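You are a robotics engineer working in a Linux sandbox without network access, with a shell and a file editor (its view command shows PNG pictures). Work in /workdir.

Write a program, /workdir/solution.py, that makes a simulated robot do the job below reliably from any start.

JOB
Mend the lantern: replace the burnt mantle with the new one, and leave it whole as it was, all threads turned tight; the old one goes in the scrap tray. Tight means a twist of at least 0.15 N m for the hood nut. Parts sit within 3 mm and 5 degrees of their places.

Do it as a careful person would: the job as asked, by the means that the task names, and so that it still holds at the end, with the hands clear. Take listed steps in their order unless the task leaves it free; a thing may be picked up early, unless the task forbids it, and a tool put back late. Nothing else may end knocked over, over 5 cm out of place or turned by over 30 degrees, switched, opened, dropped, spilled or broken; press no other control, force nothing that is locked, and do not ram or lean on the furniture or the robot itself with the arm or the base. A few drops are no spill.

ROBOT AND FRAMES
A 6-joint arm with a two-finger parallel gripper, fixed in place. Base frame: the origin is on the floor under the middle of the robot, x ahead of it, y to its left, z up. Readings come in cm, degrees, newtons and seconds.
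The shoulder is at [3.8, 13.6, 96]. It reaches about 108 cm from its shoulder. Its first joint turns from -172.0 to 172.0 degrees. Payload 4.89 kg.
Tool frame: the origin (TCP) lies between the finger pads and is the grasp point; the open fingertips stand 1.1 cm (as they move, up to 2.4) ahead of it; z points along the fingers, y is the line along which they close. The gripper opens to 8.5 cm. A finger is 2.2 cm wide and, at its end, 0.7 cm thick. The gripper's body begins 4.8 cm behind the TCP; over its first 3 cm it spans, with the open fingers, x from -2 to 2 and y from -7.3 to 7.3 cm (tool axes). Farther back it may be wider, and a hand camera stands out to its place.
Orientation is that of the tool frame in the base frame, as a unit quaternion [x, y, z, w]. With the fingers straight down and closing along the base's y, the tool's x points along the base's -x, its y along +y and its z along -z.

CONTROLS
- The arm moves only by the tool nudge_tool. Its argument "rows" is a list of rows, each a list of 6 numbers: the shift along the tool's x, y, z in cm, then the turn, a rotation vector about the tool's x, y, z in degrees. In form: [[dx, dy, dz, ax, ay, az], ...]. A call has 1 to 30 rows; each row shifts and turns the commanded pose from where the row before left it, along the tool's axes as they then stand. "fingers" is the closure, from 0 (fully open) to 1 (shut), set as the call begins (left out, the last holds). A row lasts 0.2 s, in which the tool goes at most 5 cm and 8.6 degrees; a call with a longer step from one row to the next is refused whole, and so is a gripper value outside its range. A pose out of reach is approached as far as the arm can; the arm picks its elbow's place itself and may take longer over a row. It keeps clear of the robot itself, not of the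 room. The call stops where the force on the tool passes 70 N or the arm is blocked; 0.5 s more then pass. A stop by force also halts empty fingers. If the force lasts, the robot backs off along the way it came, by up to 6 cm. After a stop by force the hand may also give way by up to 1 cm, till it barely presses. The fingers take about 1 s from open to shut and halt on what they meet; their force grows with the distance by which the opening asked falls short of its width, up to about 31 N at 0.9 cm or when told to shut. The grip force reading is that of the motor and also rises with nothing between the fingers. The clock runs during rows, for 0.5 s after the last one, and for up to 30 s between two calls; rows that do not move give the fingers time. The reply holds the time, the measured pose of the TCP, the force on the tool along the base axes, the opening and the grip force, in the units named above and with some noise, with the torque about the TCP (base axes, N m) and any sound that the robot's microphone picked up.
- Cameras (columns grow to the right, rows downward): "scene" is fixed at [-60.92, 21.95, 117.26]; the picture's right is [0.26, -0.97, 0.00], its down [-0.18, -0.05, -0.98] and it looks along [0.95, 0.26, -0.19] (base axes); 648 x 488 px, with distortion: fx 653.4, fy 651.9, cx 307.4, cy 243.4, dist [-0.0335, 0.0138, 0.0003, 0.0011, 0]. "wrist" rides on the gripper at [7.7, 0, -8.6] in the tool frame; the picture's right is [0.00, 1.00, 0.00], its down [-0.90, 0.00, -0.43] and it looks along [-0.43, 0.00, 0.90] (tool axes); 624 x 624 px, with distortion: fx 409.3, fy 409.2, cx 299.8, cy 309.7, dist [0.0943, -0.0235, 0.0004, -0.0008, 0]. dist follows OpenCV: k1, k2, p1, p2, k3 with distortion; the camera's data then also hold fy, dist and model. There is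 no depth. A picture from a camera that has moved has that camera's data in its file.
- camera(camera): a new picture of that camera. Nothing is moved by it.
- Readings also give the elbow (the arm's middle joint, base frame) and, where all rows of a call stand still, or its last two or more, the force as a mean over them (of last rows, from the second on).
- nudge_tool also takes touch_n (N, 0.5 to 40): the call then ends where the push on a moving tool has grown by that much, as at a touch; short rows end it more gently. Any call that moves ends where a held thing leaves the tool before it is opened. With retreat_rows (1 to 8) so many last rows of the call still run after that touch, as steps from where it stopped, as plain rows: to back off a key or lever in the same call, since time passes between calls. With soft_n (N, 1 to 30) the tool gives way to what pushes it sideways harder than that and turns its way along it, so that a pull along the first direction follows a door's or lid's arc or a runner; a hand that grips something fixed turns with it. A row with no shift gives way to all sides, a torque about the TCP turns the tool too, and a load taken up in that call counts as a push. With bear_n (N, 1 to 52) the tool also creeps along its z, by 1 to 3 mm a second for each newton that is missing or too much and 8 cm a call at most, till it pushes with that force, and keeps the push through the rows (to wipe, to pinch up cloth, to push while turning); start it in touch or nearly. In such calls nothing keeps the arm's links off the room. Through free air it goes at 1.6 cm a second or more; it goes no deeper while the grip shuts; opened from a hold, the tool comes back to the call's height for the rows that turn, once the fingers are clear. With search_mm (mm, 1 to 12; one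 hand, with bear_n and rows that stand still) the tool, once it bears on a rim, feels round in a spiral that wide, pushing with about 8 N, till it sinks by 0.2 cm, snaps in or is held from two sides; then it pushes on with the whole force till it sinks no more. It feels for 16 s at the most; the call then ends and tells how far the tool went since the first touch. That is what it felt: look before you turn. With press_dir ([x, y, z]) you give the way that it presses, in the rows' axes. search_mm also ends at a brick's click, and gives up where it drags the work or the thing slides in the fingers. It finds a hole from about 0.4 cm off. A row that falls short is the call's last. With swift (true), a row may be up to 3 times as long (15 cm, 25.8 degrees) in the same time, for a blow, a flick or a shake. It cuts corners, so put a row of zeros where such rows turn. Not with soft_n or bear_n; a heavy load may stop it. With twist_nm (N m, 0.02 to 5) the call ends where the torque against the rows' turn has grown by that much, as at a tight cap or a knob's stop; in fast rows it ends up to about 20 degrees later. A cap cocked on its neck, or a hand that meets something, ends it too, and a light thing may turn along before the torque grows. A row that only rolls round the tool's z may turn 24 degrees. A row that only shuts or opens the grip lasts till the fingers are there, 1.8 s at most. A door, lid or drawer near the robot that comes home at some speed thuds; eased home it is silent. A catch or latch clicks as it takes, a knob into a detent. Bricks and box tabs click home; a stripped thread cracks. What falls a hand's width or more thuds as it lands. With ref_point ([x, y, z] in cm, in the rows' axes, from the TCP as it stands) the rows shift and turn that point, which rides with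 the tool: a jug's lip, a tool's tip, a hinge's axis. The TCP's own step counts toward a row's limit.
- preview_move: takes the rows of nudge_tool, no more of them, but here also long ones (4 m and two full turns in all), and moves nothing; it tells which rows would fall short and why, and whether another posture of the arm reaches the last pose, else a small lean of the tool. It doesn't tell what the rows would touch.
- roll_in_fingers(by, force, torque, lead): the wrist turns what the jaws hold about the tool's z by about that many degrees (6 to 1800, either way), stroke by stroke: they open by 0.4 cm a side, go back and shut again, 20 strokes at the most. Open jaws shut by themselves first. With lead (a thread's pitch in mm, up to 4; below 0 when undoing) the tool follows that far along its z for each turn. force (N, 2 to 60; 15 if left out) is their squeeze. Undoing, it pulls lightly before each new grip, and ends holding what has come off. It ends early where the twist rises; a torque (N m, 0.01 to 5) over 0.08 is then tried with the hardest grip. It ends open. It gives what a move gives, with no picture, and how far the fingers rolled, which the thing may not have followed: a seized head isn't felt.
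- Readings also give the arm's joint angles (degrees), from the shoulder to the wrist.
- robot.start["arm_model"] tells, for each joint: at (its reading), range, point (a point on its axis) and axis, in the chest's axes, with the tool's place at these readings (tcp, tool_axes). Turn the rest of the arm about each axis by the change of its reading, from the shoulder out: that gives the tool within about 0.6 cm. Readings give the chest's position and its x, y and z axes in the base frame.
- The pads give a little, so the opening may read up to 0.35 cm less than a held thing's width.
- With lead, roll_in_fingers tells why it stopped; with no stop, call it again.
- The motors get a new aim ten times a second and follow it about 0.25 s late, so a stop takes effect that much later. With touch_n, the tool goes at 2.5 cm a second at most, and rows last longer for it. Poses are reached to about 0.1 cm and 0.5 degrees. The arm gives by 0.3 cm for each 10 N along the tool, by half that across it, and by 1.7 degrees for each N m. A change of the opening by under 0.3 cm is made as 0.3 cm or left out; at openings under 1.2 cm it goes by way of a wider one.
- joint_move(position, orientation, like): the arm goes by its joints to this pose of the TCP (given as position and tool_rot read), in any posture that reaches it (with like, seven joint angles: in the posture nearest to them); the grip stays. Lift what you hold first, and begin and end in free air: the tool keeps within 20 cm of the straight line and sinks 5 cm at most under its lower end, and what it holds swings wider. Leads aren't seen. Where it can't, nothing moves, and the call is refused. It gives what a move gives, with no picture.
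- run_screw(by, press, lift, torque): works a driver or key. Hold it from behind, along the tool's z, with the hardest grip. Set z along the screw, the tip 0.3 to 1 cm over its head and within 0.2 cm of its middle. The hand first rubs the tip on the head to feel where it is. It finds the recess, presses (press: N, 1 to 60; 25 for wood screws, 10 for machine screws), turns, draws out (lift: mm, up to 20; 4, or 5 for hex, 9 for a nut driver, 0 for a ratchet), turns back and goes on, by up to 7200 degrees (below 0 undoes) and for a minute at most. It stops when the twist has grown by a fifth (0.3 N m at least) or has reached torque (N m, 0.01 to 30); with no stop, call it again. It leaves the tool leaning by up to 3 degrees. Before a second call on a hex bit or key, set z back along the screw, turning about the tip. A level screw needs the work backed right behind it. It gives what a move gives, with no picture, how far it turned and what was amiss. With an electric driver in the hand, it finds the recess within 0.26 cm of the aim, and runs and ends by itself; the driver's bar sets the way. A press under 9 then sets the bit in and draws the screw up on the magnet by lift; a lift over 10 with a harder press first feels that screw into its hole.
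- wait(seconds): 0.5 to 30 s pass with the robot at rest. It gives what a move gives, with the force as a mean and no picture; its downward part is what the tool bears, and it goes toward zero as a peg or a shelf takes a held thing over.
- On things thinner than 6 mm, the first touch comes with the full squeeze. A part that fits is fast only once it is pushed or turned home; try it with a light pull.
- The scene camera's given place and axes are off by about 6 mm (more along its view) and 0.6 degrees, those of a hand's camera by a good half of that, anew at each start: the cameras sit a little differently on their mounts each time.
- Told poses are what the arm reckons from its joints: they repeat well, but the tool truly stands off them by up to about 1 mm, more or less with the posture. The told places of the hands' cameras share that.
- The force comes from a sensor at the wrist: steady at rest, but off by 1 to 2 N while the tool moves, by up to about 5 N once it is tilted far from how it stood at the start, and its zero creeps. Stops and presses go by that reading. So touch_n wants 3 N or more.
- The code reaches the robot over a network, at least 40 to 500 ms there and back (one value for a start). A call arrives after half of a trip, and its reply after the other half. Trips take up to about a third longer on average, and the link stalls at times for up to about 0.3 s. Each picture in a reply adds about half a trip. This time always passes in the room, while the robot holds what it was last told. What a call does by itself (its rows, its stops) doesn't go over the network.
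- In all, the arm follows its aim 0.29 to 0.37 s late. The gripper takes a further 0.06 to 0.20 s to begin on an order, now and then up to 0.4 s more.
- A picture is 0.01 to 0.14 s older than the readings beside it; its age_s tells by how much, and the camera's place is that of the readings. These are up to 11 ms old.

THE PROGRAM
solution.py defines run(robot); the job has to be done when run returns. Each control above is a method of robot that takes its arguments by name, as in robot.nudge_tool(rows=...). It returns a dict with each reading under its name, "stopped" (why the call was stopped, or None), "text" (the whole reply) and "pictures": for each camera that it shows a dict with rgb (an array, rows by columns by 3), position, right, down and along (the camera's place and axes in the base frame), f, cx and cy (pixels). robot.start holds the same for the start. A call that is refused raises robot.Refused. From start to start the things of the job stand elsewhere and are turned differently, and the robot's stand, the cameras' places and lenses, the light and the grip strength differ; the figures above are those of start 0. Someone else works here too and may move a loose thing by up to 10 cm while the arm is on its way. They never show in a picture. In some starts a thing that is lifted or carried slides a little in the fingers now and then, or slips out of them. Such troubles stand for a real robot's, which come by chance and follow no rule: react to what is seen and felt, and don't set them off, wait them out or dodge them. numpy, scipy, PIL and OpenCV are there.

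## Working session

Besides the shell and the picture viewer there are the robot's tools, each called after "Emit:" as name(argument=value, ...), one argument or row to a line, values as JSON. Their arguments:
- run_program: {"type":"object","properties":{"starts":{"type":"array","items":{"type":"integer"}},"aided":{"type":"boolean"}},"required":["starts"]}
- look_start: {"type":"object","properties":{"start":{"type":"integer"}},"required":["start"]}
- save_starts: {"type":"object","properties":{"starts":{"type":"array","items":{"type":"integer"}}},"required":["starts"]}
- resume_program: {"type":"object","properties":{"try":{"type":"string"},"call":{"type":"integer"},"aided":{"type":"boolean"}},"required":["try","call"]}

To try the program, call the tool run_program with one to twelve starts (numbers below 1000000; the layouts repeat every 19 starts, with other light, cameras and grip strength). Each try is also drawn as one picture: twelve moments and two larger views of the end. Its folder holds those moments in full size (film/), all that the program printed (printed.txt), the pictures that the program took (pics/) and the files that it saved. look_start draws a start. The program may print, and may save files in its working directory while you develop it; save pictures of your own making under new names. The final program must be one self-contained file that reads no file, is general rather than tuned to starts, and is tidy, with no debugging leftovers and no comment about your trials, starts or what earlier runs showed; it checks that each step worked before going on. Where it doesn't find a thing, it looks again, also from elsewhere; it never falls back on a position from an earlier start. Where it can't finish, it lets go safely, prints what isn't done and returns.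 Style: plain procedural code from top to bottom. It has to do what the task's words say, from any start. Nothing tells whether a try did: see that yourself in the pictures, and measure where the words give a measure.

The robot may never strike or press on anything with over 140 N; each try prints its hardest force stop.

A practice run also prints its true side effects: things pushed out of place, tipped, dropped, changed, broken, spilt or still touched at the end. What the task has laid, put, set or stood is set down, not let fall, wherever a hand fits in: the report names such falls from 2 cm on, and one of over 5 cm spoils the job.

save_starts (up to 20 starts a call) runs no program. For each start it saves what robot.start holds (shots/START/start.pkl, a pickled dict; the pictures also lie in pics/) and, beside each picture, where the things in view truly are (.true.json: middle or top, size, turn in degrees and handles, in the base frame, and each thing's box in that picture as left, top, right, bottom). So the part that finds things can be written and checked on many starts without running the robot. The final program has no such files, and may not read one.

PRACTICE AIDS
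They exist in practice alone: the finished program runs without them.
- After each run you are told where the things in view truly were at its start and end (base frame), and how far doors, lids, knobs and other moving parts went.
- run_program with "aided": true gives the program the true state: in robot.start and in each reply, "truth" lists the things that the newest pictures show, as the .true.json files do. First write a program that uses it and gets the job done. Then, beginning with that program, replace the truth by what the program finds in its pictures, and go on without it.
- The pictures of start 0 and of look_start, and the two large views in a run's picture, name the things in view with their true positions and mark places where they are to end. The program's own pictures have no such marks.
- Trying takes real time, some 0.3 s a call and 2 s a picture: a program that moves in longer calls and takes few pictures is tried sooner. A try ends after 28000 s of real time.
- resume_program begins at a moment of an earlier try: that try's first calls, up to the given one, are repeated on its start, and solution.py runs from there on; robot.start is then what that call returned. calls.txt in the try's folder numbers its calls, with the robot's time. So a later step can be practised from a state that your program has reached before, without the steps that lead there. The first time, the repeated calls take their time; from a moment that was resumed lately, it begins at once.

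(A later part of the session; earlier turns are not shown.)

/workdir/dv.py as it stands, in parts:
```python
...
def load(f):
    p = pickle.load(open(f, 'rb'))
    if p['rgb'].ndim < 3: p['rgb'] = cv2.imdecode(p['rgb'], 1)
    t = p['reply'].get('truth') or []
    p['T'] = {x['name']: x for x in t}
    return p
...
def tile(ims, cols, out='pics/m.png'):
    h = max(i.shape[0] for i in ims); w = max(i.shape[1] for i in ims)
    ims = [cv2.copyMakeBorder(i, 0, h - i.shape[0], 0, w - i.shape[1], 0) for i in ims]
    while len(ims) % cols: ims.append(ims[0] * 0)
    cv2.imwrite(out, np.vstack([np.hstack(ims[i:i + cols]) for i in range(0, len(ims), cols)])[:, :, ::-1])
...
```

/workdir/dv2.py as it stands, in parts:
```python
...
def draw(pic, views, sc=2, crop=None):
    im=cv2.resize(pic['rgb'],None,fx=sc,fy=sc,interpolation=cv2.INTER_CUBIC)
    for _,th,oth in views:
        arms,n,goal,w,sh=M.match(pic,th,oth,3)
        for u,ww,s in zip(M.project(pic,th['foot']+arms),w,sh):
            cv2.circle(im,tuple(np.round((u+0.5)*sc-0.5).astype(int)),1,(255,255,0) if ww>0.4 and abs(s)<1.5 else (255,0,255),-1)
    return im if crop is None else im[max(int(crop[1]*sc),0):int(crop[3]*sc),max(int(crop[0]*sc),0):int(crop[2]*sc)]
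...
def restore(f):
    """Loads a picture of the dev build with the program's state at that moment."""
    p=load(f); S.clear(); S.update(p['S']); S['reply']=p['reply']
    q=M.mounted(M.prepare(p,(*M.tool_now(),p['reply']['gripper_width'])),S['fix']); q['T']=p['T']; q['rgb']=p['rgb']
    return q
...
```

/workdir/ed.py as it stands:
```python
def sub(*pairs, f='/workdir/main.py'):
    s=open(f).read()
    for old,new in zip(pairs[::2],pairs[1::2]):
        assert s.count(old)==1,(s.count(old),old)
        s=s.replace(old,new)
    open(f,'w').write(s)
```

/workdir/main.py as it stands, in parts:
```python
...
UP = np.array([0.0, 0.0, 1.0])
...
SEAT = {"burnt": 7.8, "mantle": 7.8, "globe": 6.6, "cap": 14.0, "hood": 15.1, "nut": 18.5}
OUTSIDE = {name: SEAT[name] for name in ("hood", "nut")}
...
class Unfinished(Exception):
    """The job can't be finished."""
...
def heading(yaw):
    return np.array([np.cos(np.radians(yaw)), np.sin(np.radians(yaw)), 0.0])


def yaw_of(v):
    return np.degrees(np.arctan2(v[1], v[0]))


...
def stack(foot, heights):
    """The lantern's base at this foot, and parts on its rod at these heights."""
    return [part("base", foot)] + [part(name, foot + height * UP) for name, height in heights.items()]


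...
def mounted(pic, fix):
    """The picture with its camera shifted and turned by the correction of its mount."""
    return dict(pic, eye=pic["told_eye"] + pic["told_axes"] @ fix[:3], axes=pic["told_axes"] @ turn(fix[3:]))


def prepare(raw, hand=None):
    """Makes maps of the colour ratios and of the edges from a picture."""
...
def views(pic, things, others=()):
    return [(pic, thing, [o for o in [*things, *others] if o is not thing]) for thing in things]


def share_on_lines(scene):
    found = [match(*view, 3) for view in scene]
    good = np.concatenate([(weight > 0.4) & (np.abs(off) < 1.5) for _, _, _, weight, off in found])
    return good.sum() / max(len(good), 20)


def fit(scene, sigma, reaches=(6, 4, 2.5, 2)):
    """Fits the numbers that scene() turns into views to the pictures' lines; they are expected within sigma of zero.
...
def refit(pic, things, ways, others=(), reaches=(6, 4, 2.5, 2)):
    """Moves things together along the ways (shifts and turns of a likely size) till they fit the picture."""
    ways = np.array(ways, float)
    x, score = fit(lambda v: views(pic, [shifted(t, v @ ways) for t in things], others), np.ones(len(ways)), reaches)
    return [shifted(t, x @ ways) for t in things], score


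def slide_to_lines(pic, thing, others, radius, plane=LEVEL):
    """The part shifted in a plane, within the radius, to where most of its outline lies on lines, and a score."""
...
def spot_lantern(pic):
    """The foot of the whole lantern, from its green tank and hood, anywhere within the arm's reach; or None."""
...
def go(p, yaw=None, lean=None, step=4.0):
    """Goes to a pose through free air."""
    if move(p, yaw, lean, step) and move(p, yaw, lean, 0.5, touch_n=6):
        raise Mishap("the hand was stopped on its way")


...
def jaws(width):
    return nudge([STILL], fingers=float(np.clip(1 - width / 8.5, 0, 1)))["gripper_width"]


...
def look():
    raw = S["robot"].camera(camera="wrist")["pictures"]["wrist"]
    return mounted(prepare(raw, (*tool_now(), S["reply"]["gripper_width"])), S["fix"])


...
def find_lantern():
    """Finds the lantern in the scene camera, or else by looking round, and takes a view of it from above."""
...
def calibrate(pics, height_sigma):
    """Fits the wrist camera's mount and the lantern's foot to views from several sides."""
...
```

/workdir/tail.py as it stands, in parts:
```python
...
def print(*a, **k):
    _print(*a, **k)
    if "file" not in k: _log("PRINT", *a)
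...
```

Emit:
run_program(
  starts=[22,24,34,35],
  aided=false,
)

```text
start 22: the program ran to its end; ended at 617 s after 354 calls; force stops 0; side effects: none; picture: runs/020_start22/film.png
truly, at the start (base frame, cm): new mantle middle [22.7, 68.8, 75.8], turned -89.0 degrees; glass globe middle [43.0, 78.5, 84.1], turned 0.0 degrees; heat cap middle [43.0, 78.5, 88.6], turned 0.0 degrees; lantern hood middle [43.0, 78.5, 90.3], turned 0.0 degrees; hood nut middle [43.0, 78.5, 92.8], turned 0.0 degrees; burnt mantle middle [43.0, 78.5, 83.6], turned 0.0 degrees; scrap top [65.0, 73.5, 73.9], turned 0.0 degrees
truly, at the end (base frame, cm): new mantle middle [42.9, 78.4, 83.6], turned -89.0 degrees; glass globe middle [42.9, 78.5, 84.1], turned 0.0 degrees; heat cap middle [42.9, 78.4, 88.6], turned -4.0 degrees; lantern hood middle [43.0, 78.4, 90.3], turned 0.0 degrees; hood nut middle [42.9, 78.5, 92.8], turned 103.0 degrees; burnt mantle middle [64.9, 73.3, 76.2], turned 0.0 degrees; scrap top [65.0, 73.5, 73.9], turned 0.0 degrees; lantern base middle [42.9, 78.5, 83.3], turned 0.0 degrees; mending board middle [43.0, 78.5, 72.7], turned 0.0 degrees; scrap tray middle [65.0, 73.5, 75.0], turned 0.0 degrees
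165 s: the hood nut is on the board.
195 s: the hood is on the board.
230 s: the heat cap is on the board.
268 s: the globe is on the board.
312 s: the burnt mantle is in the tray.
361 s: the new mantle is on the rod.
409 s: the globe is on the rod.
445 s: the heat cap is on the rod.
475 s: the hood is on the rod.
The nut is tight with 0.31 N m, -0.00 cm from its first height.
615 s: the hood nut is on the rod.
The lantern is mended.

start 24: the program ran to its end; ended at 68 s after 46 calls; force stops 1, the hardest at 100 N; side effects: none; picture: runs/020_start24/film.png
truly, at the start (base frame, cm): new mantle middle [25.4, 70.6, 75.8], turned -54.0 degrees; glass globe middle [43.0, 78.5, 84.1], turned 0.0 degrees; lantern hood middle [43.0, 78.5, 90.3], turned 0.0 degrees; hood nut middle [43.0, 78.5, 92.8], turned 0.0 degrees; burnt mantle middle [43.0, 78.5, 83.6], turned 0.0 degrees; scrap top [65.0, 73.5, 73.9], turned 0.0 degrees
truly, at the end (base frame, cm): new mantle middle [25.4, 70.6, 75.8], turned -54.0 degrees; glass globe middle [43.0, 78.5, 84.1], turned 0.0 degrees; lantern hood middle [43.0, 78.5, 90.3], turned 0.0 degrees; hood nut middle [43.0, 78.5, 92.8], turned 0.0 degrees; burnt mantle middle [43.0, 78.5, 83.6], turned 0.0 degrees; scrap top [65.0, 73.5, 73.9], turned 0.0 degrees; lantern base middle [43.0, 78.5, 83.3], turned 0.0 degrees; mending board middle [43.0, 78.5, 72.7], turned 0.0 degrees; scrap tray middle [65.0, 73.5, 75.0], turned 0.0 degrees
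Surveying again: the views of the lantern don't agree.
Surveying again: the views of the lantern don't agree.
Surveying again: the hand was stopped on its way.
Stopped: the lantern can't be measured. Not done: the hood nut to the board, the hood to the board, the heat cap to the board, the globe to the board, the burnt mantle to the tray, the new mantle to the rod, the globe to the rod, the heat cap to the rod, the hood to the rod, the hood nut to the rod.

start 34: the program ran to its end; ended at 671 s after 373 calls; force stops 0; side effects: none; picture: runs/020_start34/film.png
truly, at the start (base frame, cm): new mantle middle [34.5, 61.9, 75.8], turned -171.0 degrees; glass globe middle [48.0, 63.5, 84.1], turned 0.0 degrees; lantern hood middle [48.0, 63.5, 90.3], turned 0.0 degrees; hood nut middle [48.0, 63.5, 92.8], turned 0.0 degrees; burnt mantle middle [48.0, 63.5, 83.6], turned 0.0 degrees; scrap top [70.0, 58.5, 73.9], turned 0.0 degrees; lantern base middle [48.0, 63.5, 83.3], turned 0.0 degrees
truly, at the end (base frame, cm): new mantle middle [47.8, 63.5, 83.6], turned -174.0 degrees; glass globe middle [47.8, 63.4, 84.1], turned -3.0 degrees; lantern hood middle [47.8, 63.5, 90.3], turned -3.0 degrees; hood nut middle [47.8, 63.4, 92.8], turned -129.0 degrees; burnt mantle middle [69.9, 58.4, 76.2], turned -10.0 degrees; scrap top [70.0, 58.5, 73.9], turned 0.0 degrees; lantern base middle [47.8, 63.4, 83.3], turned -3.0 degrees; mending board middle [48.0, 63.5, 72.7], turned 0.0 degrees; scrap tray middle [70.0, 58.5, 75.0], turned 0.0 degrees
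174 s: the hood nut is on the board.
208 s: the hood is on the board.
244 s: the heat cap is on the board.
282 s: the globe is on the board.
330 s: the burnt mantle is in the tray.
398 s: the new mantle is on the rod.
453 s: the globe is on the rod.
490 s: the heat cap is on the rod.
527 s: the hood is on the rod.
The nut is tight with 0.29 N m, +0.01 cm from its first height.
670 s: the hood nut is on the rod.
The lantern is mended.

start 35: the program ran to its end; ended at 801 s after 413 calls; force stops 0; side effects: none; picture: runs/020_start35/film.png
truly, at the start (base frame, cm): new mantle middle [19.6, 67.7, 75.8], turned -175.0 degrees; glass globe middle [43.0, 63.5, 84.1], turned 0.0 degrees; heat cap middle [43.0, 63.5, 88.6], turned 0.0 degrees; lantern hood middle [43.0, 63.5, 90.3], turned 0.0 degrees; hood nut middle [43.0, 63.5, 92.8], turned 0.0 degrees; burnt mantle middle [43.0, 63.5, 83.6], turned 0.0 degrees; scrap top [65.0, 58.5, 73.9], turned 0.0 degrees; lantern base middle [43.0, 63.5, 83.3], turned 0.0 degrees
truly, at the end (base frame, cm): new mantle middle [43.0, 63.4, 83.6], turned -176.0 degrees; glass globe middle [43.0, 63.4, 84.1], turned 1.0 degrees; heat cap middle [43.0, 63.4, 88.6], turned 84.0 degrees; lantern hood middle [43.0, 63.5, 90.3], turned -4.0 degrees; hood nut middle [43.0, 63.4, 92.8], turned 103.0 degrees; burnt mantle middle [65.1, 58.4, 76.2], turned 0.0 degrees; scrap top [65.0, 58.5, 73.9], turned 0.0 degrees; lantern base middle [43.0, 63.4, 83.3], turned 0.0 degrees; mending board middle [43.0, 63.5, 72.7], turned 0.0 degrees; scrap tray middle [65.0, 58.5, 75.0], turned 0.0 degrees
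184 s: the hood nut is on the board.
217 s: the hood is on the board.
239 s: starting over with the heat cap: it slipped out of the fingers.
384 s: the heat cap is on the board.
423 s: the globe is on the board.
472 s: the burnt mantle is in the tray.
524 s: the new mantle is on the rod.
573 s: the globe is on the rod.
611 s: the heat cap is on the rod.
646 s: the hood is on the rod.
The nut is tight with 0.29 N m, +0.01 cm from its first height.
799 s: the hood nut is on the rod.
The lantern is mended.
```

View /workdir/runs/020_start24/film.png

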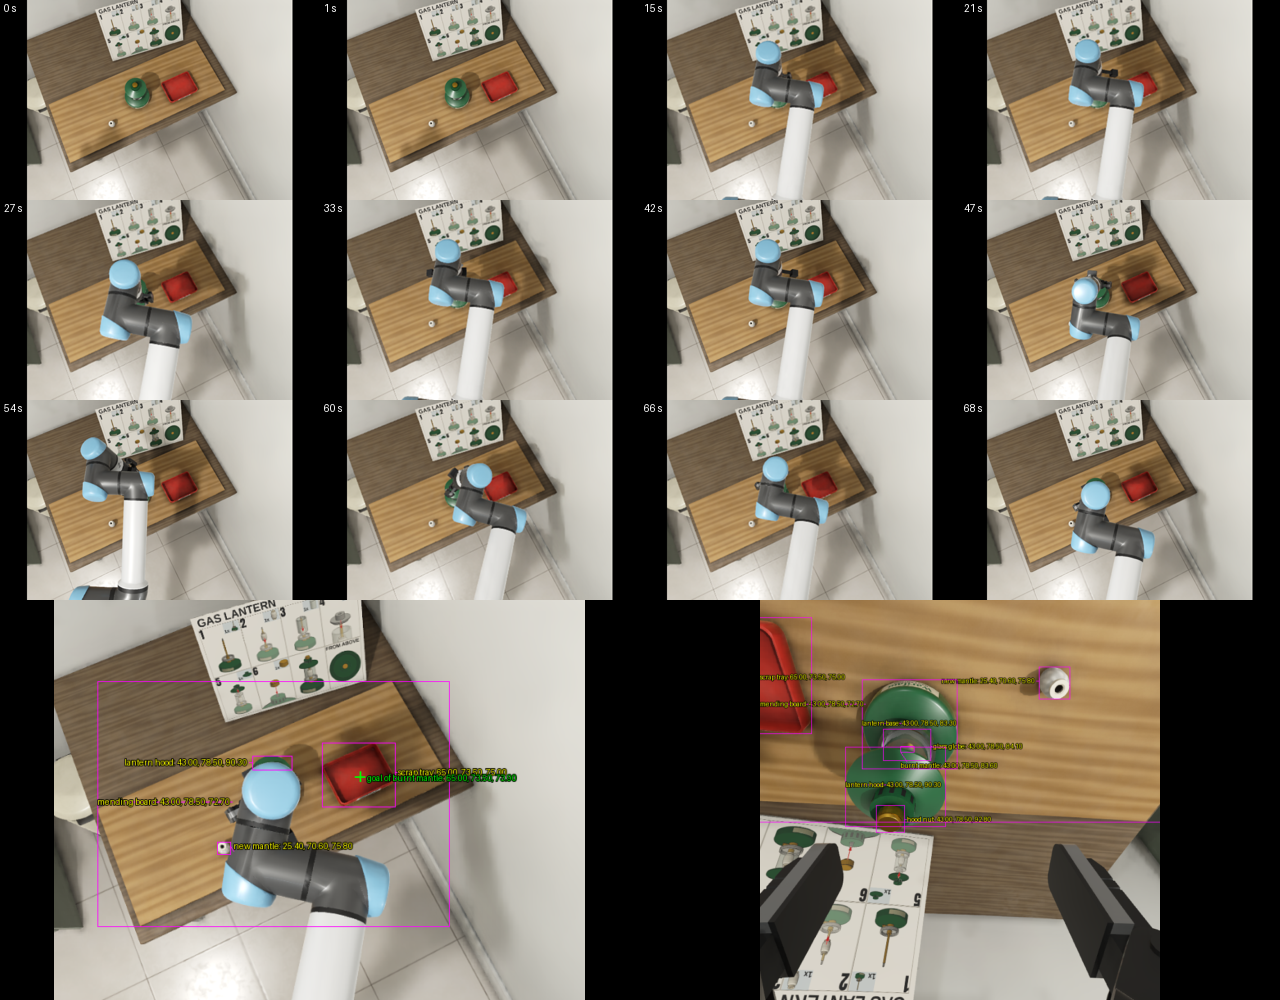

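```bash
cd /workdir && ls runs/020_start24 runs/020_start24/pics | head -70 && cut -c1-220 runs/020_start24/calls.txt | head -60; cat dv.py | head -40
```

```text
runs/020_start24:
calls.txt
film
film.png
pics
printed.txt
solution.py

runs/020_start24/pics:
000_scene.json
000_scene.png
000_wrist.json
000_wrist.png
002_scene.json
002_scene.png
005_wrist.json
005_wrist.png
008_wrist.json
008_wrist.png
010_wrist.json
010_wrist.png
013_wrist.json
013_wrist.png
015_wrist.json
015_wrist.png
018_scene.json
018_scene.png
019_wrist.json
019_wrist.png
023_wrist.json
023_wrist.png
025_wrist.json
025_wrist.png
028_wrist.json
028_wrist.png
030_wrist.json
030_wrist.png
033_wrist.json
033_wrist.png
035_scene.json
035_scene.png
036_wrist.json
036_wrist.png
038_scene.json
038_scene.png
039_wrist.json
039_wrist.png
041_scene.json
041_scene.png
042_wrist.json
042_wrist.png
044_scene.json
044_scene.png
045_wrist.json
045_wrist.png
048_scene.json
048_scene.png
1 0.9 s nudge_tool
2 1.1 s camera
3 2.5 s nudge_tool
4 5.8 s nudge_tool
5 5.9 s camera
6 7.9 s nudge_tool
7 8.0 s camera
8 11.5 s nudge_tool
9 11.7 s camera
10 15.1 s nudge_tool
11 15.3 s camera
12 18.8 s nudge_tool
13 18.9 s camera
14 20.9 s nudge_tool
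15 21.0 s camera
16 21.6 s camera
17 23.6 s nudge_tool
18 26.9 s nudge_tool
19 27.1 s camera
20 29.3 s nudge_tool
21 29.4 s camera
22 32.9 s nudge_tool
23 33.0 s camera
24 36.5 s nudge_tool
25 36.6 s camera
26 40.1 s nudge_tool
27 40.2 s camera
28 42.0 s nudge_tool
29 42.2 s camera
30 42.6 s camera
31 46.8 s nudge_tool
32 47.0 s camera
33 47.4 s camera
34 50.5 s nudge_tool
35 50.6 s camera
36 51.1 s camera
37 53.7 s nudge_tool
38 53.9 s camera
39 54.4 s camera
40 60.3 s nudge_tool
41 60.4 s camera
42 61.7 s nudge_tool
43 63.5 s nudge_tool
44 64.7 s nudge_tool
45 66.3 s nudge_tool
46 67.6 s nudge_tool
import pickle, glob, cv2, numpy as np
def load(f):
    p = pickle.load(open(f, 'rb'))
    if p['rgb'].ndim < 3: p['rgb'] = cv2.imdecode(p['rgb'], 1)
    t = p['reply'].get('truth') or []
    p['T'] = {x['name']: x for x in t}
    return p
def proj(p, X):
    d = np.asarray(X, float) - p['position']
    x, y, z = d @ p['right'], d @ p['down'], d @ p['along']
    x, y = x / z, y / z
    k1, k2, p1, p2, k3 = p['dist']; r2 = x * x + y * y
    g = 1 + k1 * r2 + k2 * r2 * r2
    return np.stack([p['cx'] + p['f'] * (x * g + 2 * p1 * x * y + p2 * (r2 + 2 * x * x)), p['cy'] + p['fy'] * (y * g + p1 * (r2 + 2 * y * y) + 2 * p2 * x * y)], -1)
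def tile(ims, cols, out='pics/m.png'):
    h = max(i.shape[0] for i in ims); w = max(i.shape[1] for i in ims)
    ims = [cv2.copyMakeBorder(i, 0, h - i.shape[0], 0, w - i.shape[1], 0) for i in ims]
    while len(ims) % cols: ims.append(ims[0] * 0)
    cv2.imwrite(out, np.vstack([np.hstack(ims[i:i + cols]) for i in range(0, len(ims), cols)])[:, :, ::-1])
import vis
from scipy.spatial.transform import Rotation as Rot
NAMES={'base':'lantern base','burnt':'burnt mantle','mantle':'new mantle','globe':'glass globe','cap':'heat cap','hood':'lantern hood','nut':'hood nut'}
HT={'base':19.5,'burnt':4.7,'mantle':4.7,'globe':8.0,'cap':2.3,'hood':3.4,'nut':1.6}
def getpic(f, fix=None):
    p=load(f); r=p['reply']
    hand=(np.array(r['position']),Rot.from_quat(r['tool_rot']).as_matrix(),r['gripper_width']) if 'tool_rot' in r and p['rgb'].shape[0]==624 else None
    q=vis.prepare(p,hand); q['T']=p['T']
    return q if fix is None else vis.mounted(q,fix)
def draw(pic, views, sc=2, crop=None):
    im=cv2.resize(pic['rgb'],None,fx=sc,fy=sc,interpolation=cv2.INTER_CUBIC)
    for th,oth in views:
        arms,n,goal,w,sh=vis.match(pic,th,oth,3)
        for u,ww,s in zip(vis.project(pic,th['foot']+arms),w,sh):
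            cv2.circle(im,tuple(np.round((u+0.5)*sc-0.5).astype(int)),1,(255,255,0) if ww>0.4 and abs(s)<1.5 else (255,0,255),-1)
    return im if crop is None else im[int(crop[1]*sc):int(crop[3]*sc),int(crop[0]*sc):int(crop[2]*sc)]
def calib(run):
    pics=[getpic(f) for f in sorted(glob.glob(f'{run}/*_cal.pkl'))]
    L=np.array(pics[0]['T']['hood nut']['centre']); L[2]=73.5
    def scene(v):
        st=vis.stack(L+[v[0],v[1],0],['base','hood','nut'])
```

```bash
cd /workdir && cat runs/020_start24/pics/008_wrist.json | head -c 900; echo; python3 - <<'E'
import cv2, numpy as np
from dv import tile
ims=[cv2.resize(cv2.imread(f'runs/020_start24/pics/{n}.png')[:,:,::-1],None,fx=.62,fy=.62,interpolation=cv2.INTER_AREA) for n in ['002_scene','005_wrist','008_wrist','010_wrist','013_wrist','015_wrist','018_scene','019_wrist']]
tile(ims,4)
E
```

```text
{"position": [39.59, 70.75, 108.44], "right": [-0.9056, 0.424, 0.0036], "down": [0.3847, 0.8179, 0.4277], "along": [0.1784, 0.3888, -0.9039], "f": 409.3, "cx": 299.8, "cy": 309.7, "fy": 409.2, "dist": [0.0943, -0.0235, 0.0004, -0.0008, 0], "model": "radial", "age_s": 0.021}
```

View /workdir/pics/m.png

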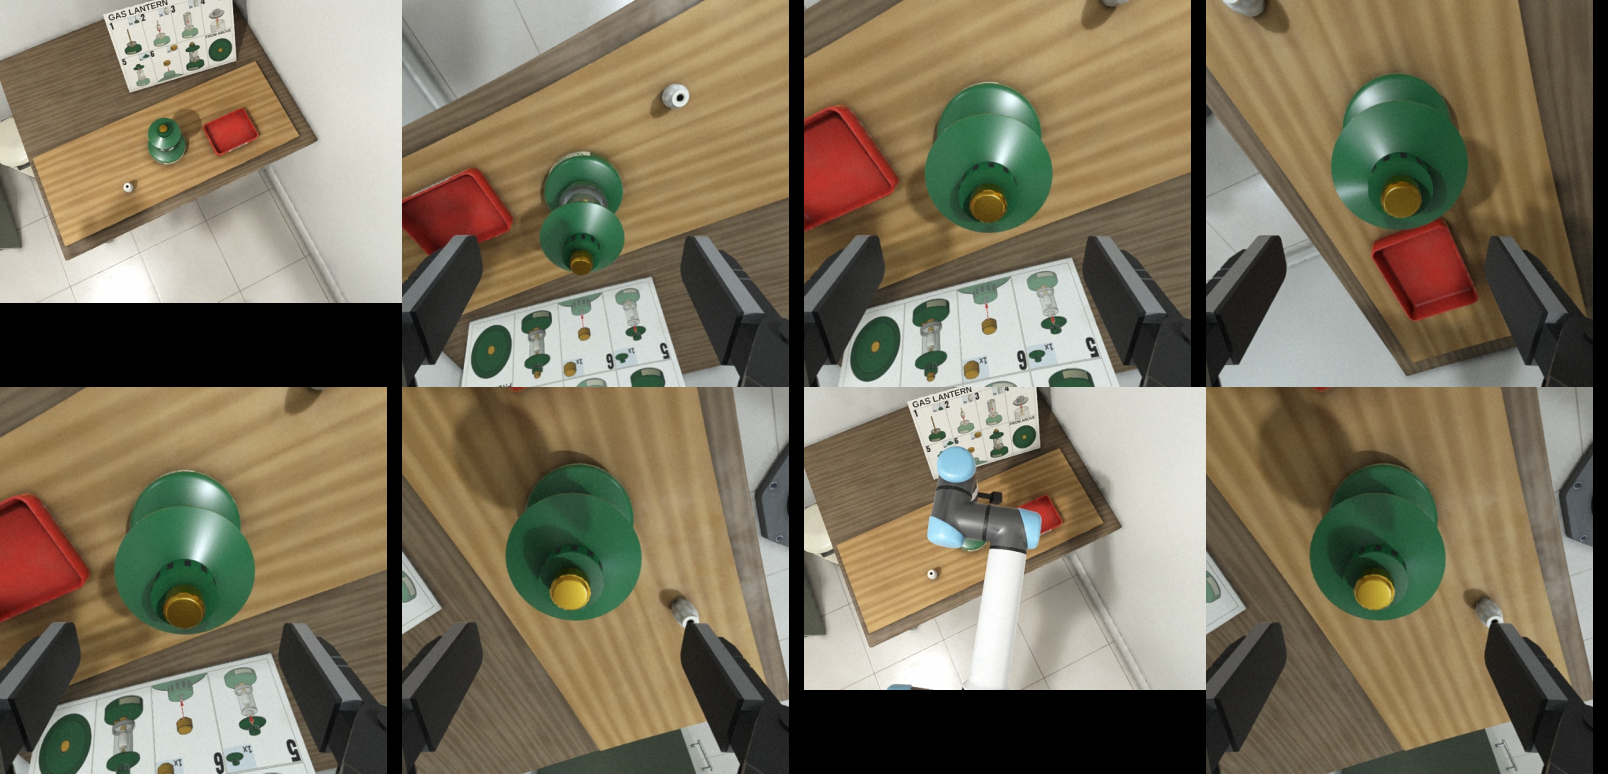

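```bash
cd /workdir && cat > plain.py <<'E'
import json, cv2, numpy as np, main as M
from dv2 import draw, tile, zoom
S=M.S
def rawpic(f):
    j=json.load(open(f+'.json')); j['rgb']=cv2.imread(f+'.png')[:,:,::-1].copy(); return j
def wrist(f, width=8.5):
    j=rawpic(f)
    A=np.column_stack([j['right'],j['down'],j['along']]); u,_,v=np.linalg.svd(A); A=u@v
    C=np.array([[0,1,0],[-.90,0,-.43],[-.43,0,.90]]).T; u,_,v=np.linalg.svd(C); C=u@v
    R=A@C.T; p=np.array(j['position'])-R@[7.7,0,-8.6]
    q=M.prepare(j,(p,R,width)); q['rgb']=j['rgb']; return q
E
OMP_NUM_THREADS=1 python3 - <<'E'
from plain import *
S['shoulder']=np.array([6,0,96.])
d='runs/020_start24/pics/'
for n in ['002_scene','018_scene']:
    print(n, M.spot_lantern(M.prepare(rawpic(d+n))))
for n in ['005_wrist','019_wrist','023_wrist','036_wrist','039_wrist','042_wrist','045_wrist']:
    p=wrist(d+n); print(n, p['hand'][0].round(1), M.spot_lantern(p))
S['lantern']=M.spot_lantern(wrist(d+'005_wrist')); S['fix']=np.zeros(6)
pics=[wrist(d+n+'_wrist') for n in ['008','010','013','015']]
def scene(v):
    things = M.stack(S["lantern"] + v[:3], M.OUTSIDE)
    return [view for pic in pics for view in M.views(M.mounted(pic, S["fix"] + v[3:]), things)]
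x, score = M.fit(scene, np.array([1, 1, 1, 0.5, 0.5, 0.7, 0.5, 0.5, 0.5]), (14, 10, 6, 4, 2.5, 2))
print(S['lantern']+x[:3],x[3:],score)
sc=scene(x)
for i in range(4): print([round(M.share_on_lines([v]),2) for v in sc[3*i:3*i+3]])
tile([draw(sc[3*i][0],sc[3*i:3*i+3],2,(150,100,450,420)) for i in range(4)],2)
E
```

```text
002_scene [43.07 79.58 72.11]
018_scene None
005_wrist [ 37.9  68.7 106. ] [42.85 77.7  74.42]
019_wrist [42.8 77.7 98.8] [43.74 78.36 74.45]
023_wrist [ 38.5  67.5 108.5] [42.83 77.7  74.43]
036_wrist [42.8 77.7 99. ] None
039_wrist [42.8 77.7 99. ] None
042_wrist [42.8 77.7 98.9] None
045_wrist [42.7 77.5 98.9] None
[42.77 77.77 73.74] [ 0.2  -0.34  0.67 -0.04 -0.26  0.09] 0.5495675316034597
[np.float64(0.98), np.float64(0.88), np.float64(0.92)]
[np.float64(0.18), np.float64(0.2), np.float64(0.4)]
[np.float64(0.96), np.float64(0.9), np.float64(0.97)]
[np.float64(0.12), np.float64(0.15), np.float64(0.1)]
```

View /workdir/pics/m.png

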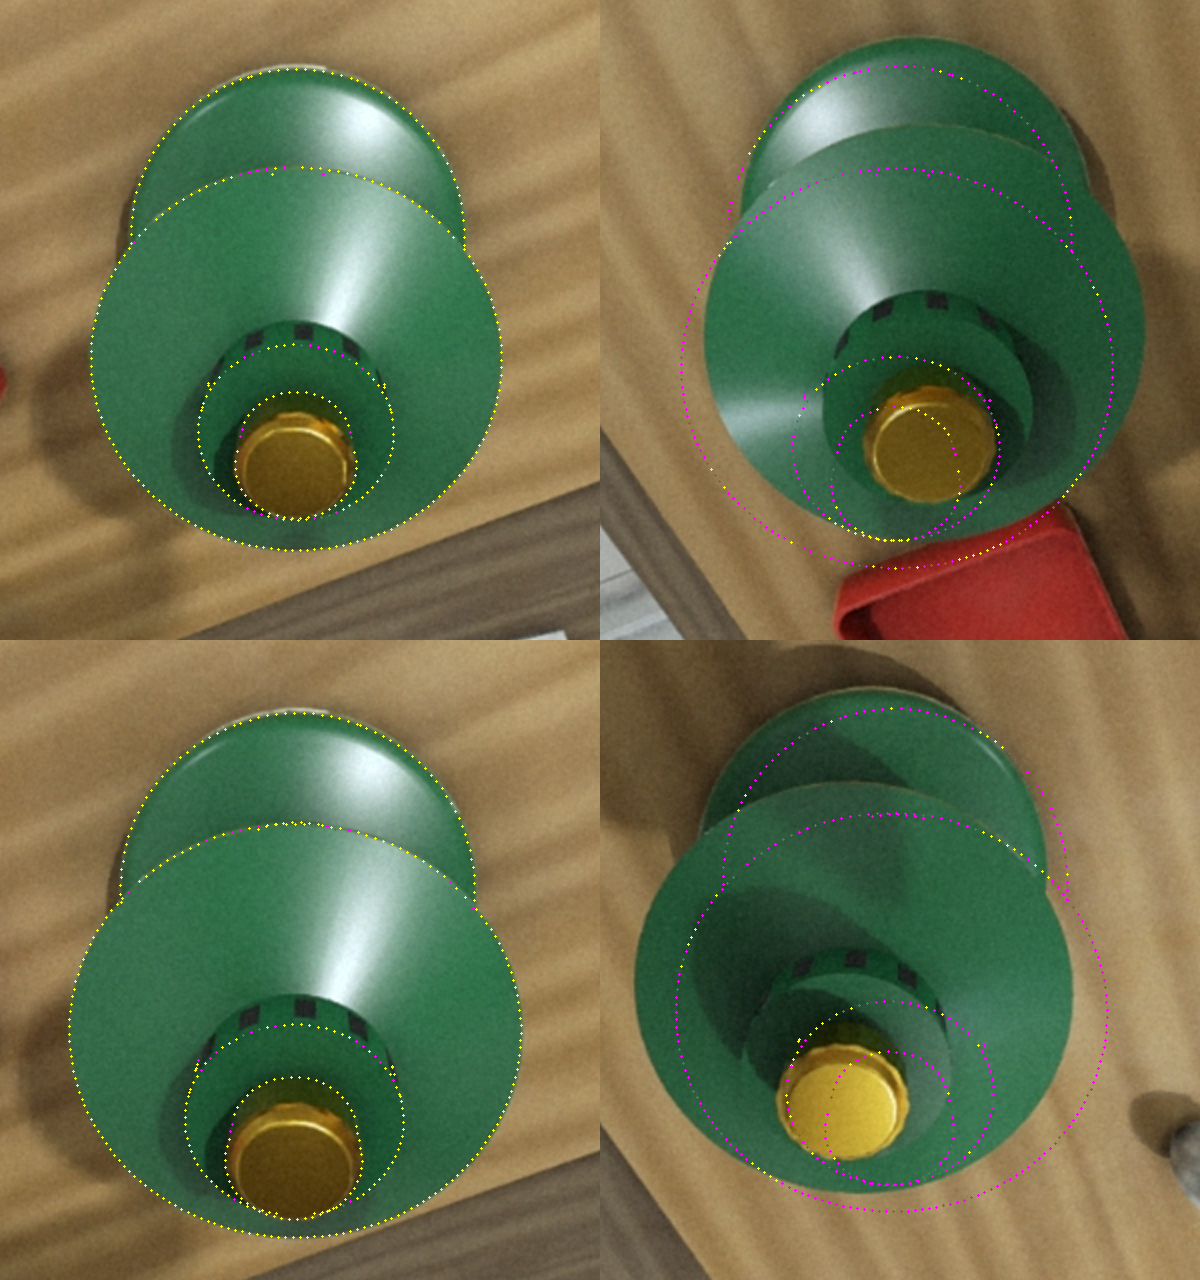

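```bash
cd /workdir && ls runs/020_start24/film; OMP_NUM_THREADS=1 python3 - <<'E'
from plain import *
import glob
S['shoulder']=np.array([6,0,96.])
d='runs/020_start24/pics/'
for n in ['035_scene','038_scene','041_scene','044_scene','048_scene']:
    print(n, M.spot_lantern(M.prepare(rawpic(d+n))))
fs=sorted(glob.glob('runs/020_start24/film/*'))
tile([cv2.imread(f)[:,:,::-1] for f in fs[-4:]]+[rawpic(d+'048_scene')['rgb'],rawpic(d+'044_scene')['rgb']],3)
E
```

```text
00_0s.png
01_1s.png
02_15s.png
03_21s.png
04_27s.png
05_33s.png
06_42s.png
07_47s.png
08_54s.png
09_60s.png
10_66s.png
11_68s.png
035_scene None
038_scene None
041_scene None
044_scene None
048_scene [42.67 90.23 38.38]
```

View /workdir/pics/m.png

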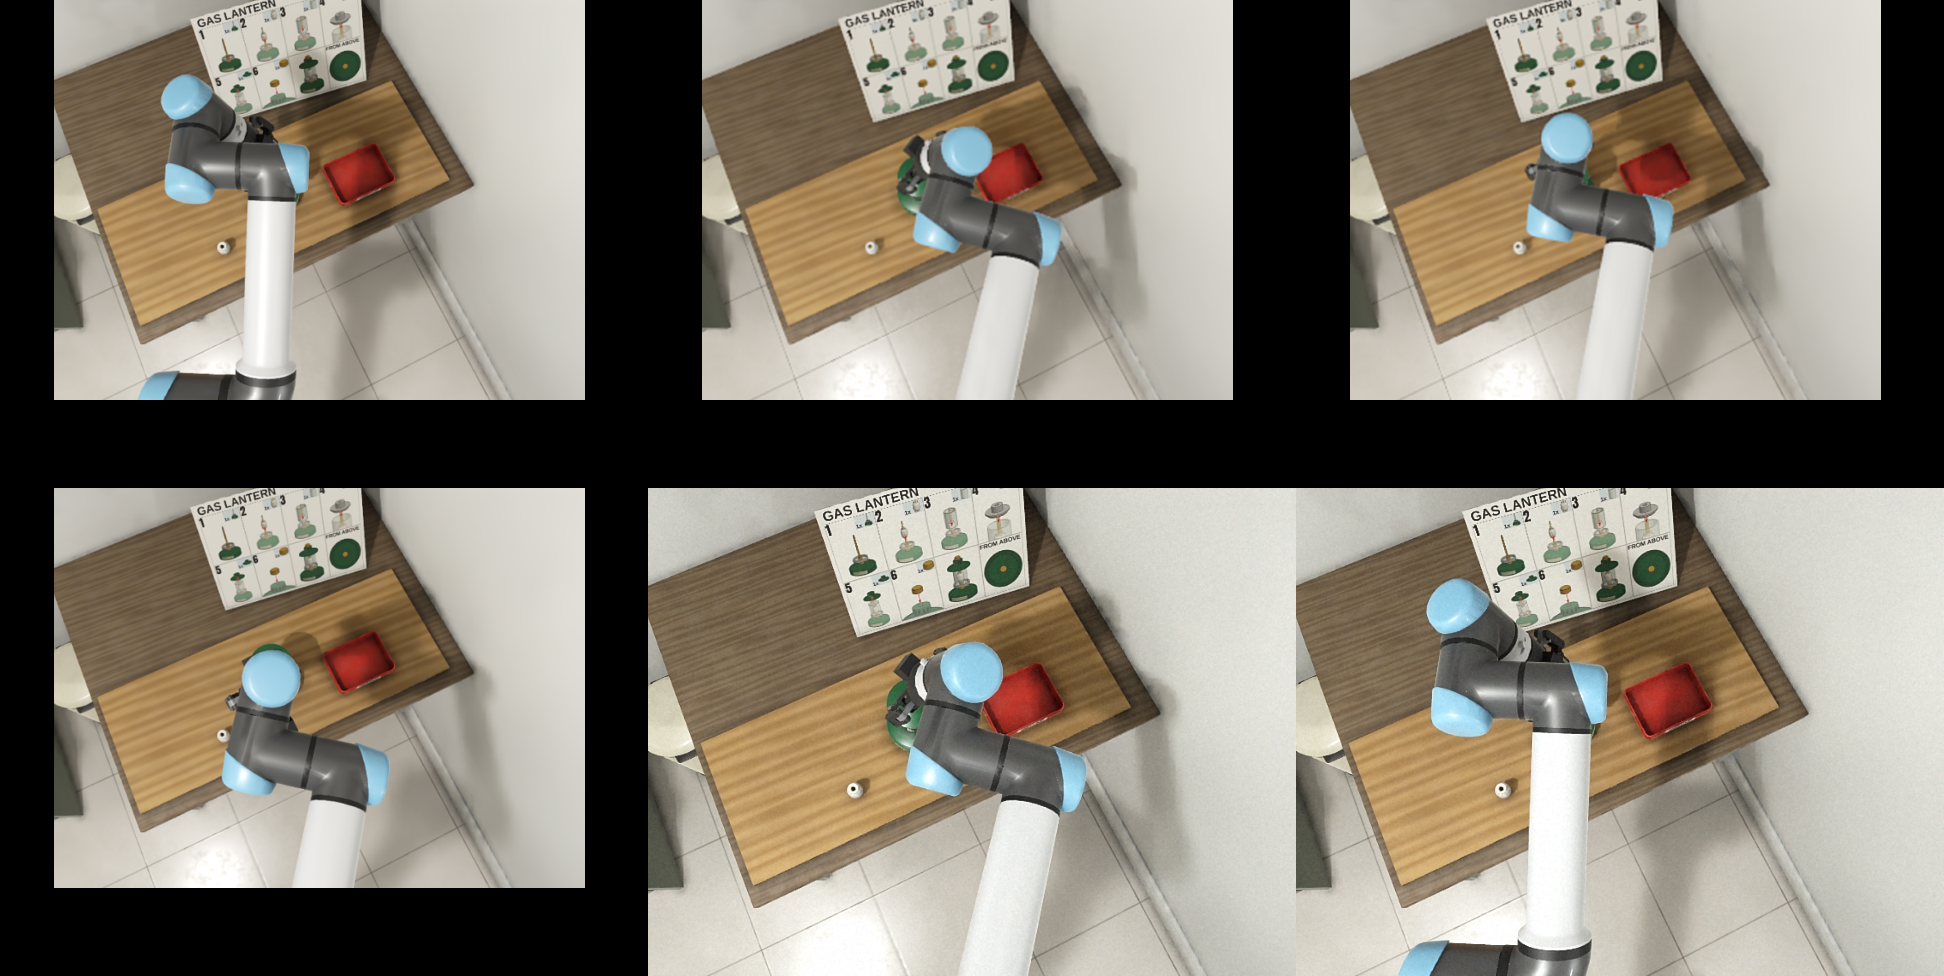

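```bash
cd /workdir && python3 - <<'E'
from ed import sub
sub('''def find_lantern():
    """Finds the lantern in the scene camera, or else by looking round, and takes a view of it from above."""
    start = S["p"]
    for yaw in (None, 60, 0, -60, 120):
        if yaw is not None:
            go(start, yaw, 25)
        foot = spot_lantern(prepare(S["robot"].camera(camera="scene")["pictures"]["scene"]))
        if foot is None:
            foot = spot_lantern(look())
        if foot is not None:
            S["yaw"] = yaw_of(foot - S["shoulder"])
            p = foot + 34 * UP - 12 * heading(S["yaw"])
            go([*S["p"][:2], max(S["p"][2], p[2])])
            go(p, S["yaw"], 0)
            pic = look()
            S["lantern"] = spot_lantern(pic)
            if S["lantern"] is not None:
                return pic
    raise Unfinished("the lantern isn't to be found")


''','''def find_lantern(start):
    """Finds the lantern in the scene camera, or else by looking round; gives a view from above that bears it out."""
    for yaw in (None, 60, 0, -60, 120):
        if yaw is not None:
            go([*S["p"][:2], max(S["p"][2], start[2])])
            go(start, yaw, 25)
        first = spot_lantern(prepare(S["robot"].camera(camera="scene")["pictures"]["scene"])) if yaw is None else None
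        if first is None:
            first = spot_lantern(look())
        if first is None:
            continue
        S["yaw"] = yaw_of(first - S["shoulder"])
        p = first + 34 * UP - 12 * heading(S["yaw"])
        go([*S["p"][:2], max(S["p"][2], p[2])])
        go([*p[:2], max(p[2], start[2] - 5)], S["yaw"], 0)
        pic = look()
        second = spot_lantern(pic)
        if second is not None and np.linalg.norm(second - first) < 15:
            S["lantern"] = second
            return pic
    raise Unfinished("the lantern isn't to be found")


def align(pics):
    """Shifts the lantern's foot and the wrist camera's mount till views from several sides roughly agree."""
    _, hood, nut = stack(S["lantern"], OUTSIDE)
    misses = []
    for pic in pics:
        foot = slide_to_lines(pic, hood, [nut], 3.0)[0]["foot"] - SEAT["hood"] * UP
        things, _ = refit(pic, stack(foot, OUTSIDE), np.eye(3, 6), reaches=(20, 14, 10, 6, 4))
        misses.append(things[0]["foot"] - S["lantern"])
    ways = np.vstack([np.hstack([np.eye(3), -pic["axes"]]) for pic in pics])
    x = np.linalg.solve(ways.T @ ways + np.diag([0, 0, 0, 0.05, 0.05, 0.05]), ways.T @ np.concatenate(misses))
    S["lantern"], S["fix"] = S["lantern"] + x[:3], np.r_[x[3:], 0, 0, 0]


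''',
'''    for _ in range(3):
        try:
            jaws(8.5)
            wide, pics = find_lantern(), []
''','''    start = S["p"]
    for _ in range(3):
        try:
            jaws(8.5)
            wide, pics = find_lantern(start), []
''',
'''            calibrate(pics, 1.0)
''','''            align(pics)
            calibrate(pics, 1.0)
''')
E
cat > t18.py <<'E'
from plain import *
import glob, dv2, time, pickle
rng=np.random.default_rng(1)
def trial(pics, wide, L0, noise):
    out=[]
    for k in range(noise):
        e=rng.normal(size=6)*[.45,.45,.7,.4,.4,.4]*(k>0)
        ps=[]
        for p in pics+[wide]:
            q=M.mounted(p,e); q['told_eye'],q['told_axes']=q['eye'],q['axes']; ps.append(q)
        S['fix']=np.zeros(6); S['lantern']=M.spot_lantern(ps[-1])
        if S['lantern'] is None: out.append('nospot'); continue
        S['lantern']=S['lantern']+rng.normal(size=3)*0.0
        try:
            M.align(ps[:4]); M.calibrate(ps[:4],1.0); z=S['lantern'][2]; S['lantern'][2]=73.5; M.calibrate(ps[:4],0.001)
            out.append((np.linalg.norm((S['lantern']-L0)[:2]).round(2).item(), round(float(z-73.5),1)))
        except M.Mishap as w: out.append('FAIL')
        if k==0: out.append(S['fix'].round(1).tolist())
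    return out
S['shoulder']=np.array([6,0,96.])
d='runs/020_start24/pics/'
t=time.time()
print(trial([wrist(d+n+'_wrist') for n in ['008','010','013','015']], wrist(d+'005_wrist'), np.array([43,78.5,73.5]), 6), time.time()-t)
seen=set()
for run in sorted(glob.glob('runs/01[4-9]_start*'),reverse=True):
    k=run.split('start')[1]
    if k in seen or not glob.glob(run+'/005.pkl'): continue
    seen.add(k)
    ps=[dv2.restore(f'{run}/00{i}.pkl') for i in range(1,6)]
    L=np.r_[ps[1]['T']['hood nut']['centre'][:2],73.5]
    print(run, trial(ps[1:],ps[0],L,4),flush=True)
E
OMP_NUM_THREADS=1 python3 t18.py; python3 - <<'E'
import pickle,glob
print([pickle.load(open(f'/workdir/shots/{i}/start.pkl','rb'))['position'] for i in range(19)])
E
```

```text
[(0.04, 0.2), [0.3, 0.2, 1.2, -0.0, -0.2, 0.0], (0.05, -0.2), (0.04, 0.1), 'nospot', (0.04, -0.2), (0.05, 0.1)] 15.3996262550354
runs/019_start13 [(0.02, -0.9), [0.4, 0.2, -0.2, 0.1, -0.0, -0.4], (0.02, -0.3), (0.02, -0.5), (0.02, -1.4)]
runs/019_start12 [(0.02, -0.3), [-0.2, 0.0, -0.0, 0.3, -0.2, -0.3], (0.02, 0.6), (0.02, 0.4), (0.02, 0.1)]
runs/019_start11 [(0.04, -0.7), [0.1, 0.1, -0.3, 0.1, 0.0, -0.1], (0.04, -0.5), (0.04, -0.6), (0.04, -0.1)]
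runs/018_start9 [(0.1, -0.2), [0.1, 0.2, 0.3, -0.1, 0.1, 0.1], (0.11, -0.2), (0.1, -0.9), (0.11, 0.8)]
runs/018_start7 [(0.07, 0.6), [-0.5, 0.0, 0.4, 0.2, 0.2, -0.2], (0.07, 1.3), (0.07, 1.2), (0.07, 1.0)]
runs/018_start10 [(0.03, -0.1), [0.1, -0.2, 0.7, -0.0, 0.1, -0.2], (0.03, -0.4), (0.03, -0.2), (0.03, 0.3)]
runs/017_start5 [(0.14, -1.2), [0.1, 0.5, -1.1, 0.2, -0.3, -0.1], (0.15, -0.1), (0.14, -0.8), (0.15, -0.6)]
runs/017_start2 [(0.08, 0.8), [-0.5, 0.1, -0.2, -0.0, 0.2, 0.1], (0.08, 0.8), (0.08, 0.8), (0.08, 0.6)]
runs/017_start1 [(0.03, 0.1), [-0.4, 0.2, 0.6, 0.1, -0.2, -0.1], (0.03, 0.3), (0.03, 0.5), (0.03, -0.4)]
runs/016_start8 [(0.1, -0.4), [0.3, -0.1, -0.1, -0.4, 0.0, 0.5], (0.1, -0.4), (0.1, 0.6), (0.1, 0.9)]
runs/016_start6 [(0.07, -0.8), [-0.2, -0.2, -0.2, 0.1, 0.1, -0.6], (0.07, -0.6), (0.07, -0.2), (0.07, -0.6)]
runs/016_start4 [(0.07, -0.1), [-0.1, -0.0, 0.1, -0.1, 0.4, -0.6], (0.07, 0.2), (0.07, 0.0), (0.07, -0.1)]
runs/015_start3 [(0.09, -0.9), [-0.0, -0.0, -0.1, -0.3, 0.5, -0.3], (0.1, -1.0), (0.1, -0.6), 'FAIL']
runs/015_start0 [(0.04, 0.8), [-0.0, 0.3, 0.3, 0.2, 0.1, -0.4], (0.04, 1.1), (0.04, 0.4), (0.04, 0.6)]
[[51.95, 21.11, 112.27], [-2.26, 45.94, 118.89], [32.9, 46.41, 112.47], [10.58, 59.78, 111.27], [41.26, 26.7, 109.4], [28.7, 45.48, 115.03], [43.2, 19.57, 119.55], [-3.85, 50.07, 118.52], [-6.01, 52.88, 118.87], [11.14, 46.13, 118.02], [36.13, 23.61, 112.71], [52.16, 20.49, 111.48], [15.37, 54.4, 113.27], [-5.96, 46.12, 114.78], [47.32, 17.68, 119.21], [57.8, 14.56, 109.65], [20.28, 47.33, 110.32], [52.94, 29.14, 111.08], [3.97, 49.2, 113.89]]
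```

```bash
cd /workdir && cat > t19.py <<'E'
from plain import *
import glob, dv2, time, pickle
rng=np.random.default_rng(1)
rec=[]
_r=M.refit
def refit(*a,**k):
    r=_r(*a,**k); rec.append(round(float(r[1]),2)); return r
M.refit=refit
def trial(wide,n):
    out=[]
    for k in range(n):
        e=rng.normal(size=6)*[.45,.45,.7,.4,.4,.4]*(k>0)
        rec.clear(); f=M.spot_lantern(M.mounted(wide,e)); out.append(list(rec))
    return out
S['shoulder']=np.array([6,0,96.])
d='runs/020_start24/pics/'
print(trial(wrist(d+'005_wrist'),8))
seen=set()
for run in sorted(glob.glob('runs/01[4-9]_start*'),reverse=True):
    k=run.split('start')[1]
    if k in seen or not glob.glob(run+'/005.pkl'): continue
    seen.add(k)
    print(run, trial(dv2.restore(f'{run}/001.pkl'),6),flush=True)
E
OMP_NUM_THREADS=1 python3 t19.py
```

```text
[[0.93, 0.49, 0.21], [0.9, 0.5, 0.2], [0.5, 0.28, 0.3], [0.83, 0.25, 0.46], [0.93, 0.47, 0.2], [0.5, 0.26, 0.32], [0.9, 0.52, 0.29], [0.92, 0.51, 0.19]]
runs/019_start13 [[0.89, 0.89, 0.22], [0.89, 0.47, 0.23], [0.89, 0.88, 0.22], [0.88, 0.88, 0.24], [0.88, 0.88, 0.25], [0.87, 0.44, 0.23]]
runs/019_start12 [[0.49, 0.89, 0.21], [0.48, 0.88, 0.18], [0.9, 0.44, 0.2], [0.47, 0.89, 0.3], [0.5, 0.88, 0.2], [0.9, 0.45, 0.18]]
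runs/019_start11 [[0.83, 0.84, 0.23], [0.83, 0.35, 0.23], [0.84, 0.55, 0.24], [0.82, 0.8, 0.22], [0.83, 0.83, 0.22], [0.83, 0.32, 0.24]]
runs/018_start9 [[0.9, 0.55, 0.28], [0.84, 0.84, 0.26], [0.89, 0.51, 0.31], [0.91, 0.45, 0.26], [0.78, 0.78, 0.27], [0.89, 0.56, 0.29]]
runs/018_start7 [[0.89, 0.89, 0.17], [0.87, 0.86, 0.19], [0.86, 0.86, 0.19], [0.89, 0.46, 0.2], [0.89, 0.89, 0.18], [0.88, 0.46, 0.27]]
runs/018_start10 [[0.91, 0.91, 0.21], [0.87, 0.87, 0.22], [0.88, 0.43, 0.21], [0.91, 0.9, 0.22], [0.91, 0.91, 0.22], [0.79, 0.78, 0.2]]
runs/017_start5 [[0.9, 0.9, 0.23], [0.85, 0.83, 0.2], [0.9, 0.9, 0.22], [0.89, 0.89, 0.21], [0.9, 0.44, 0.23], [0.81, 0.45, 0.23]]
runs/017_start2 [[0.84, 0.84, 0.2], [0.82, 0.81, 0.2], [0.78, 0.38, 0.19], [0.81, 0.69, 0.19], [0.83, 0.83, 0.21], [0.82, 0.42, 0.18]]
runs/017_start1 [[0.85, 0.85, 0.3], [0.85, 0.85, 0.29], [0.82, 0.82, 0.3], [0.85, 0.85, 0.29], [0.83, 0.83, 0.29], [0.8, 0.8, 0.19]]
runs/016_start8 [[0.88, 0.41, 0.88], [0.83, 0.83, 0.31], [0.84, 0.84, 0.3], [0.79, 0.4, 0.22], [0.69, 0.42, 0.69], [0.88, 0.88, 0.28]]
runs/016_start6 [[0.87, 0.42, 0.19], [0.89, 0.47, 0.19], [0.87, 0.43, 0.2], [0.88, 0.45, 0.19], [0.88, 0.44, 0.19], [0.79, 0.49, 0.22]]
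runs/016_start4 [[0.89, 0.45, 0.26], [0.89, 0.46, 0.23], [0.85, 0.43, 0.26], [0.9, 0.48, 0.25], [0.89, 0.9, 0.23], [0.9, 0.48, 0.26]]
runs/015_start3 [[0.89, 0.44, 0.31], [0.84, 0.44, 0.27], [0.9, 0.46, 0.28], [0.71, 0.46, 0.3], [0.86, 0.48, 0.29], [0.88, 0.42, 0.27]]
runs/015_start0 [[0.88, 0.88, 0.24], [0.87, 0.87, 0.26], [0.86, 0.85, 0.25], [0.83, 0.43, 0.2], [0.89, 0.89, 0.23], [0.87, 0.86, 0.24]]
```

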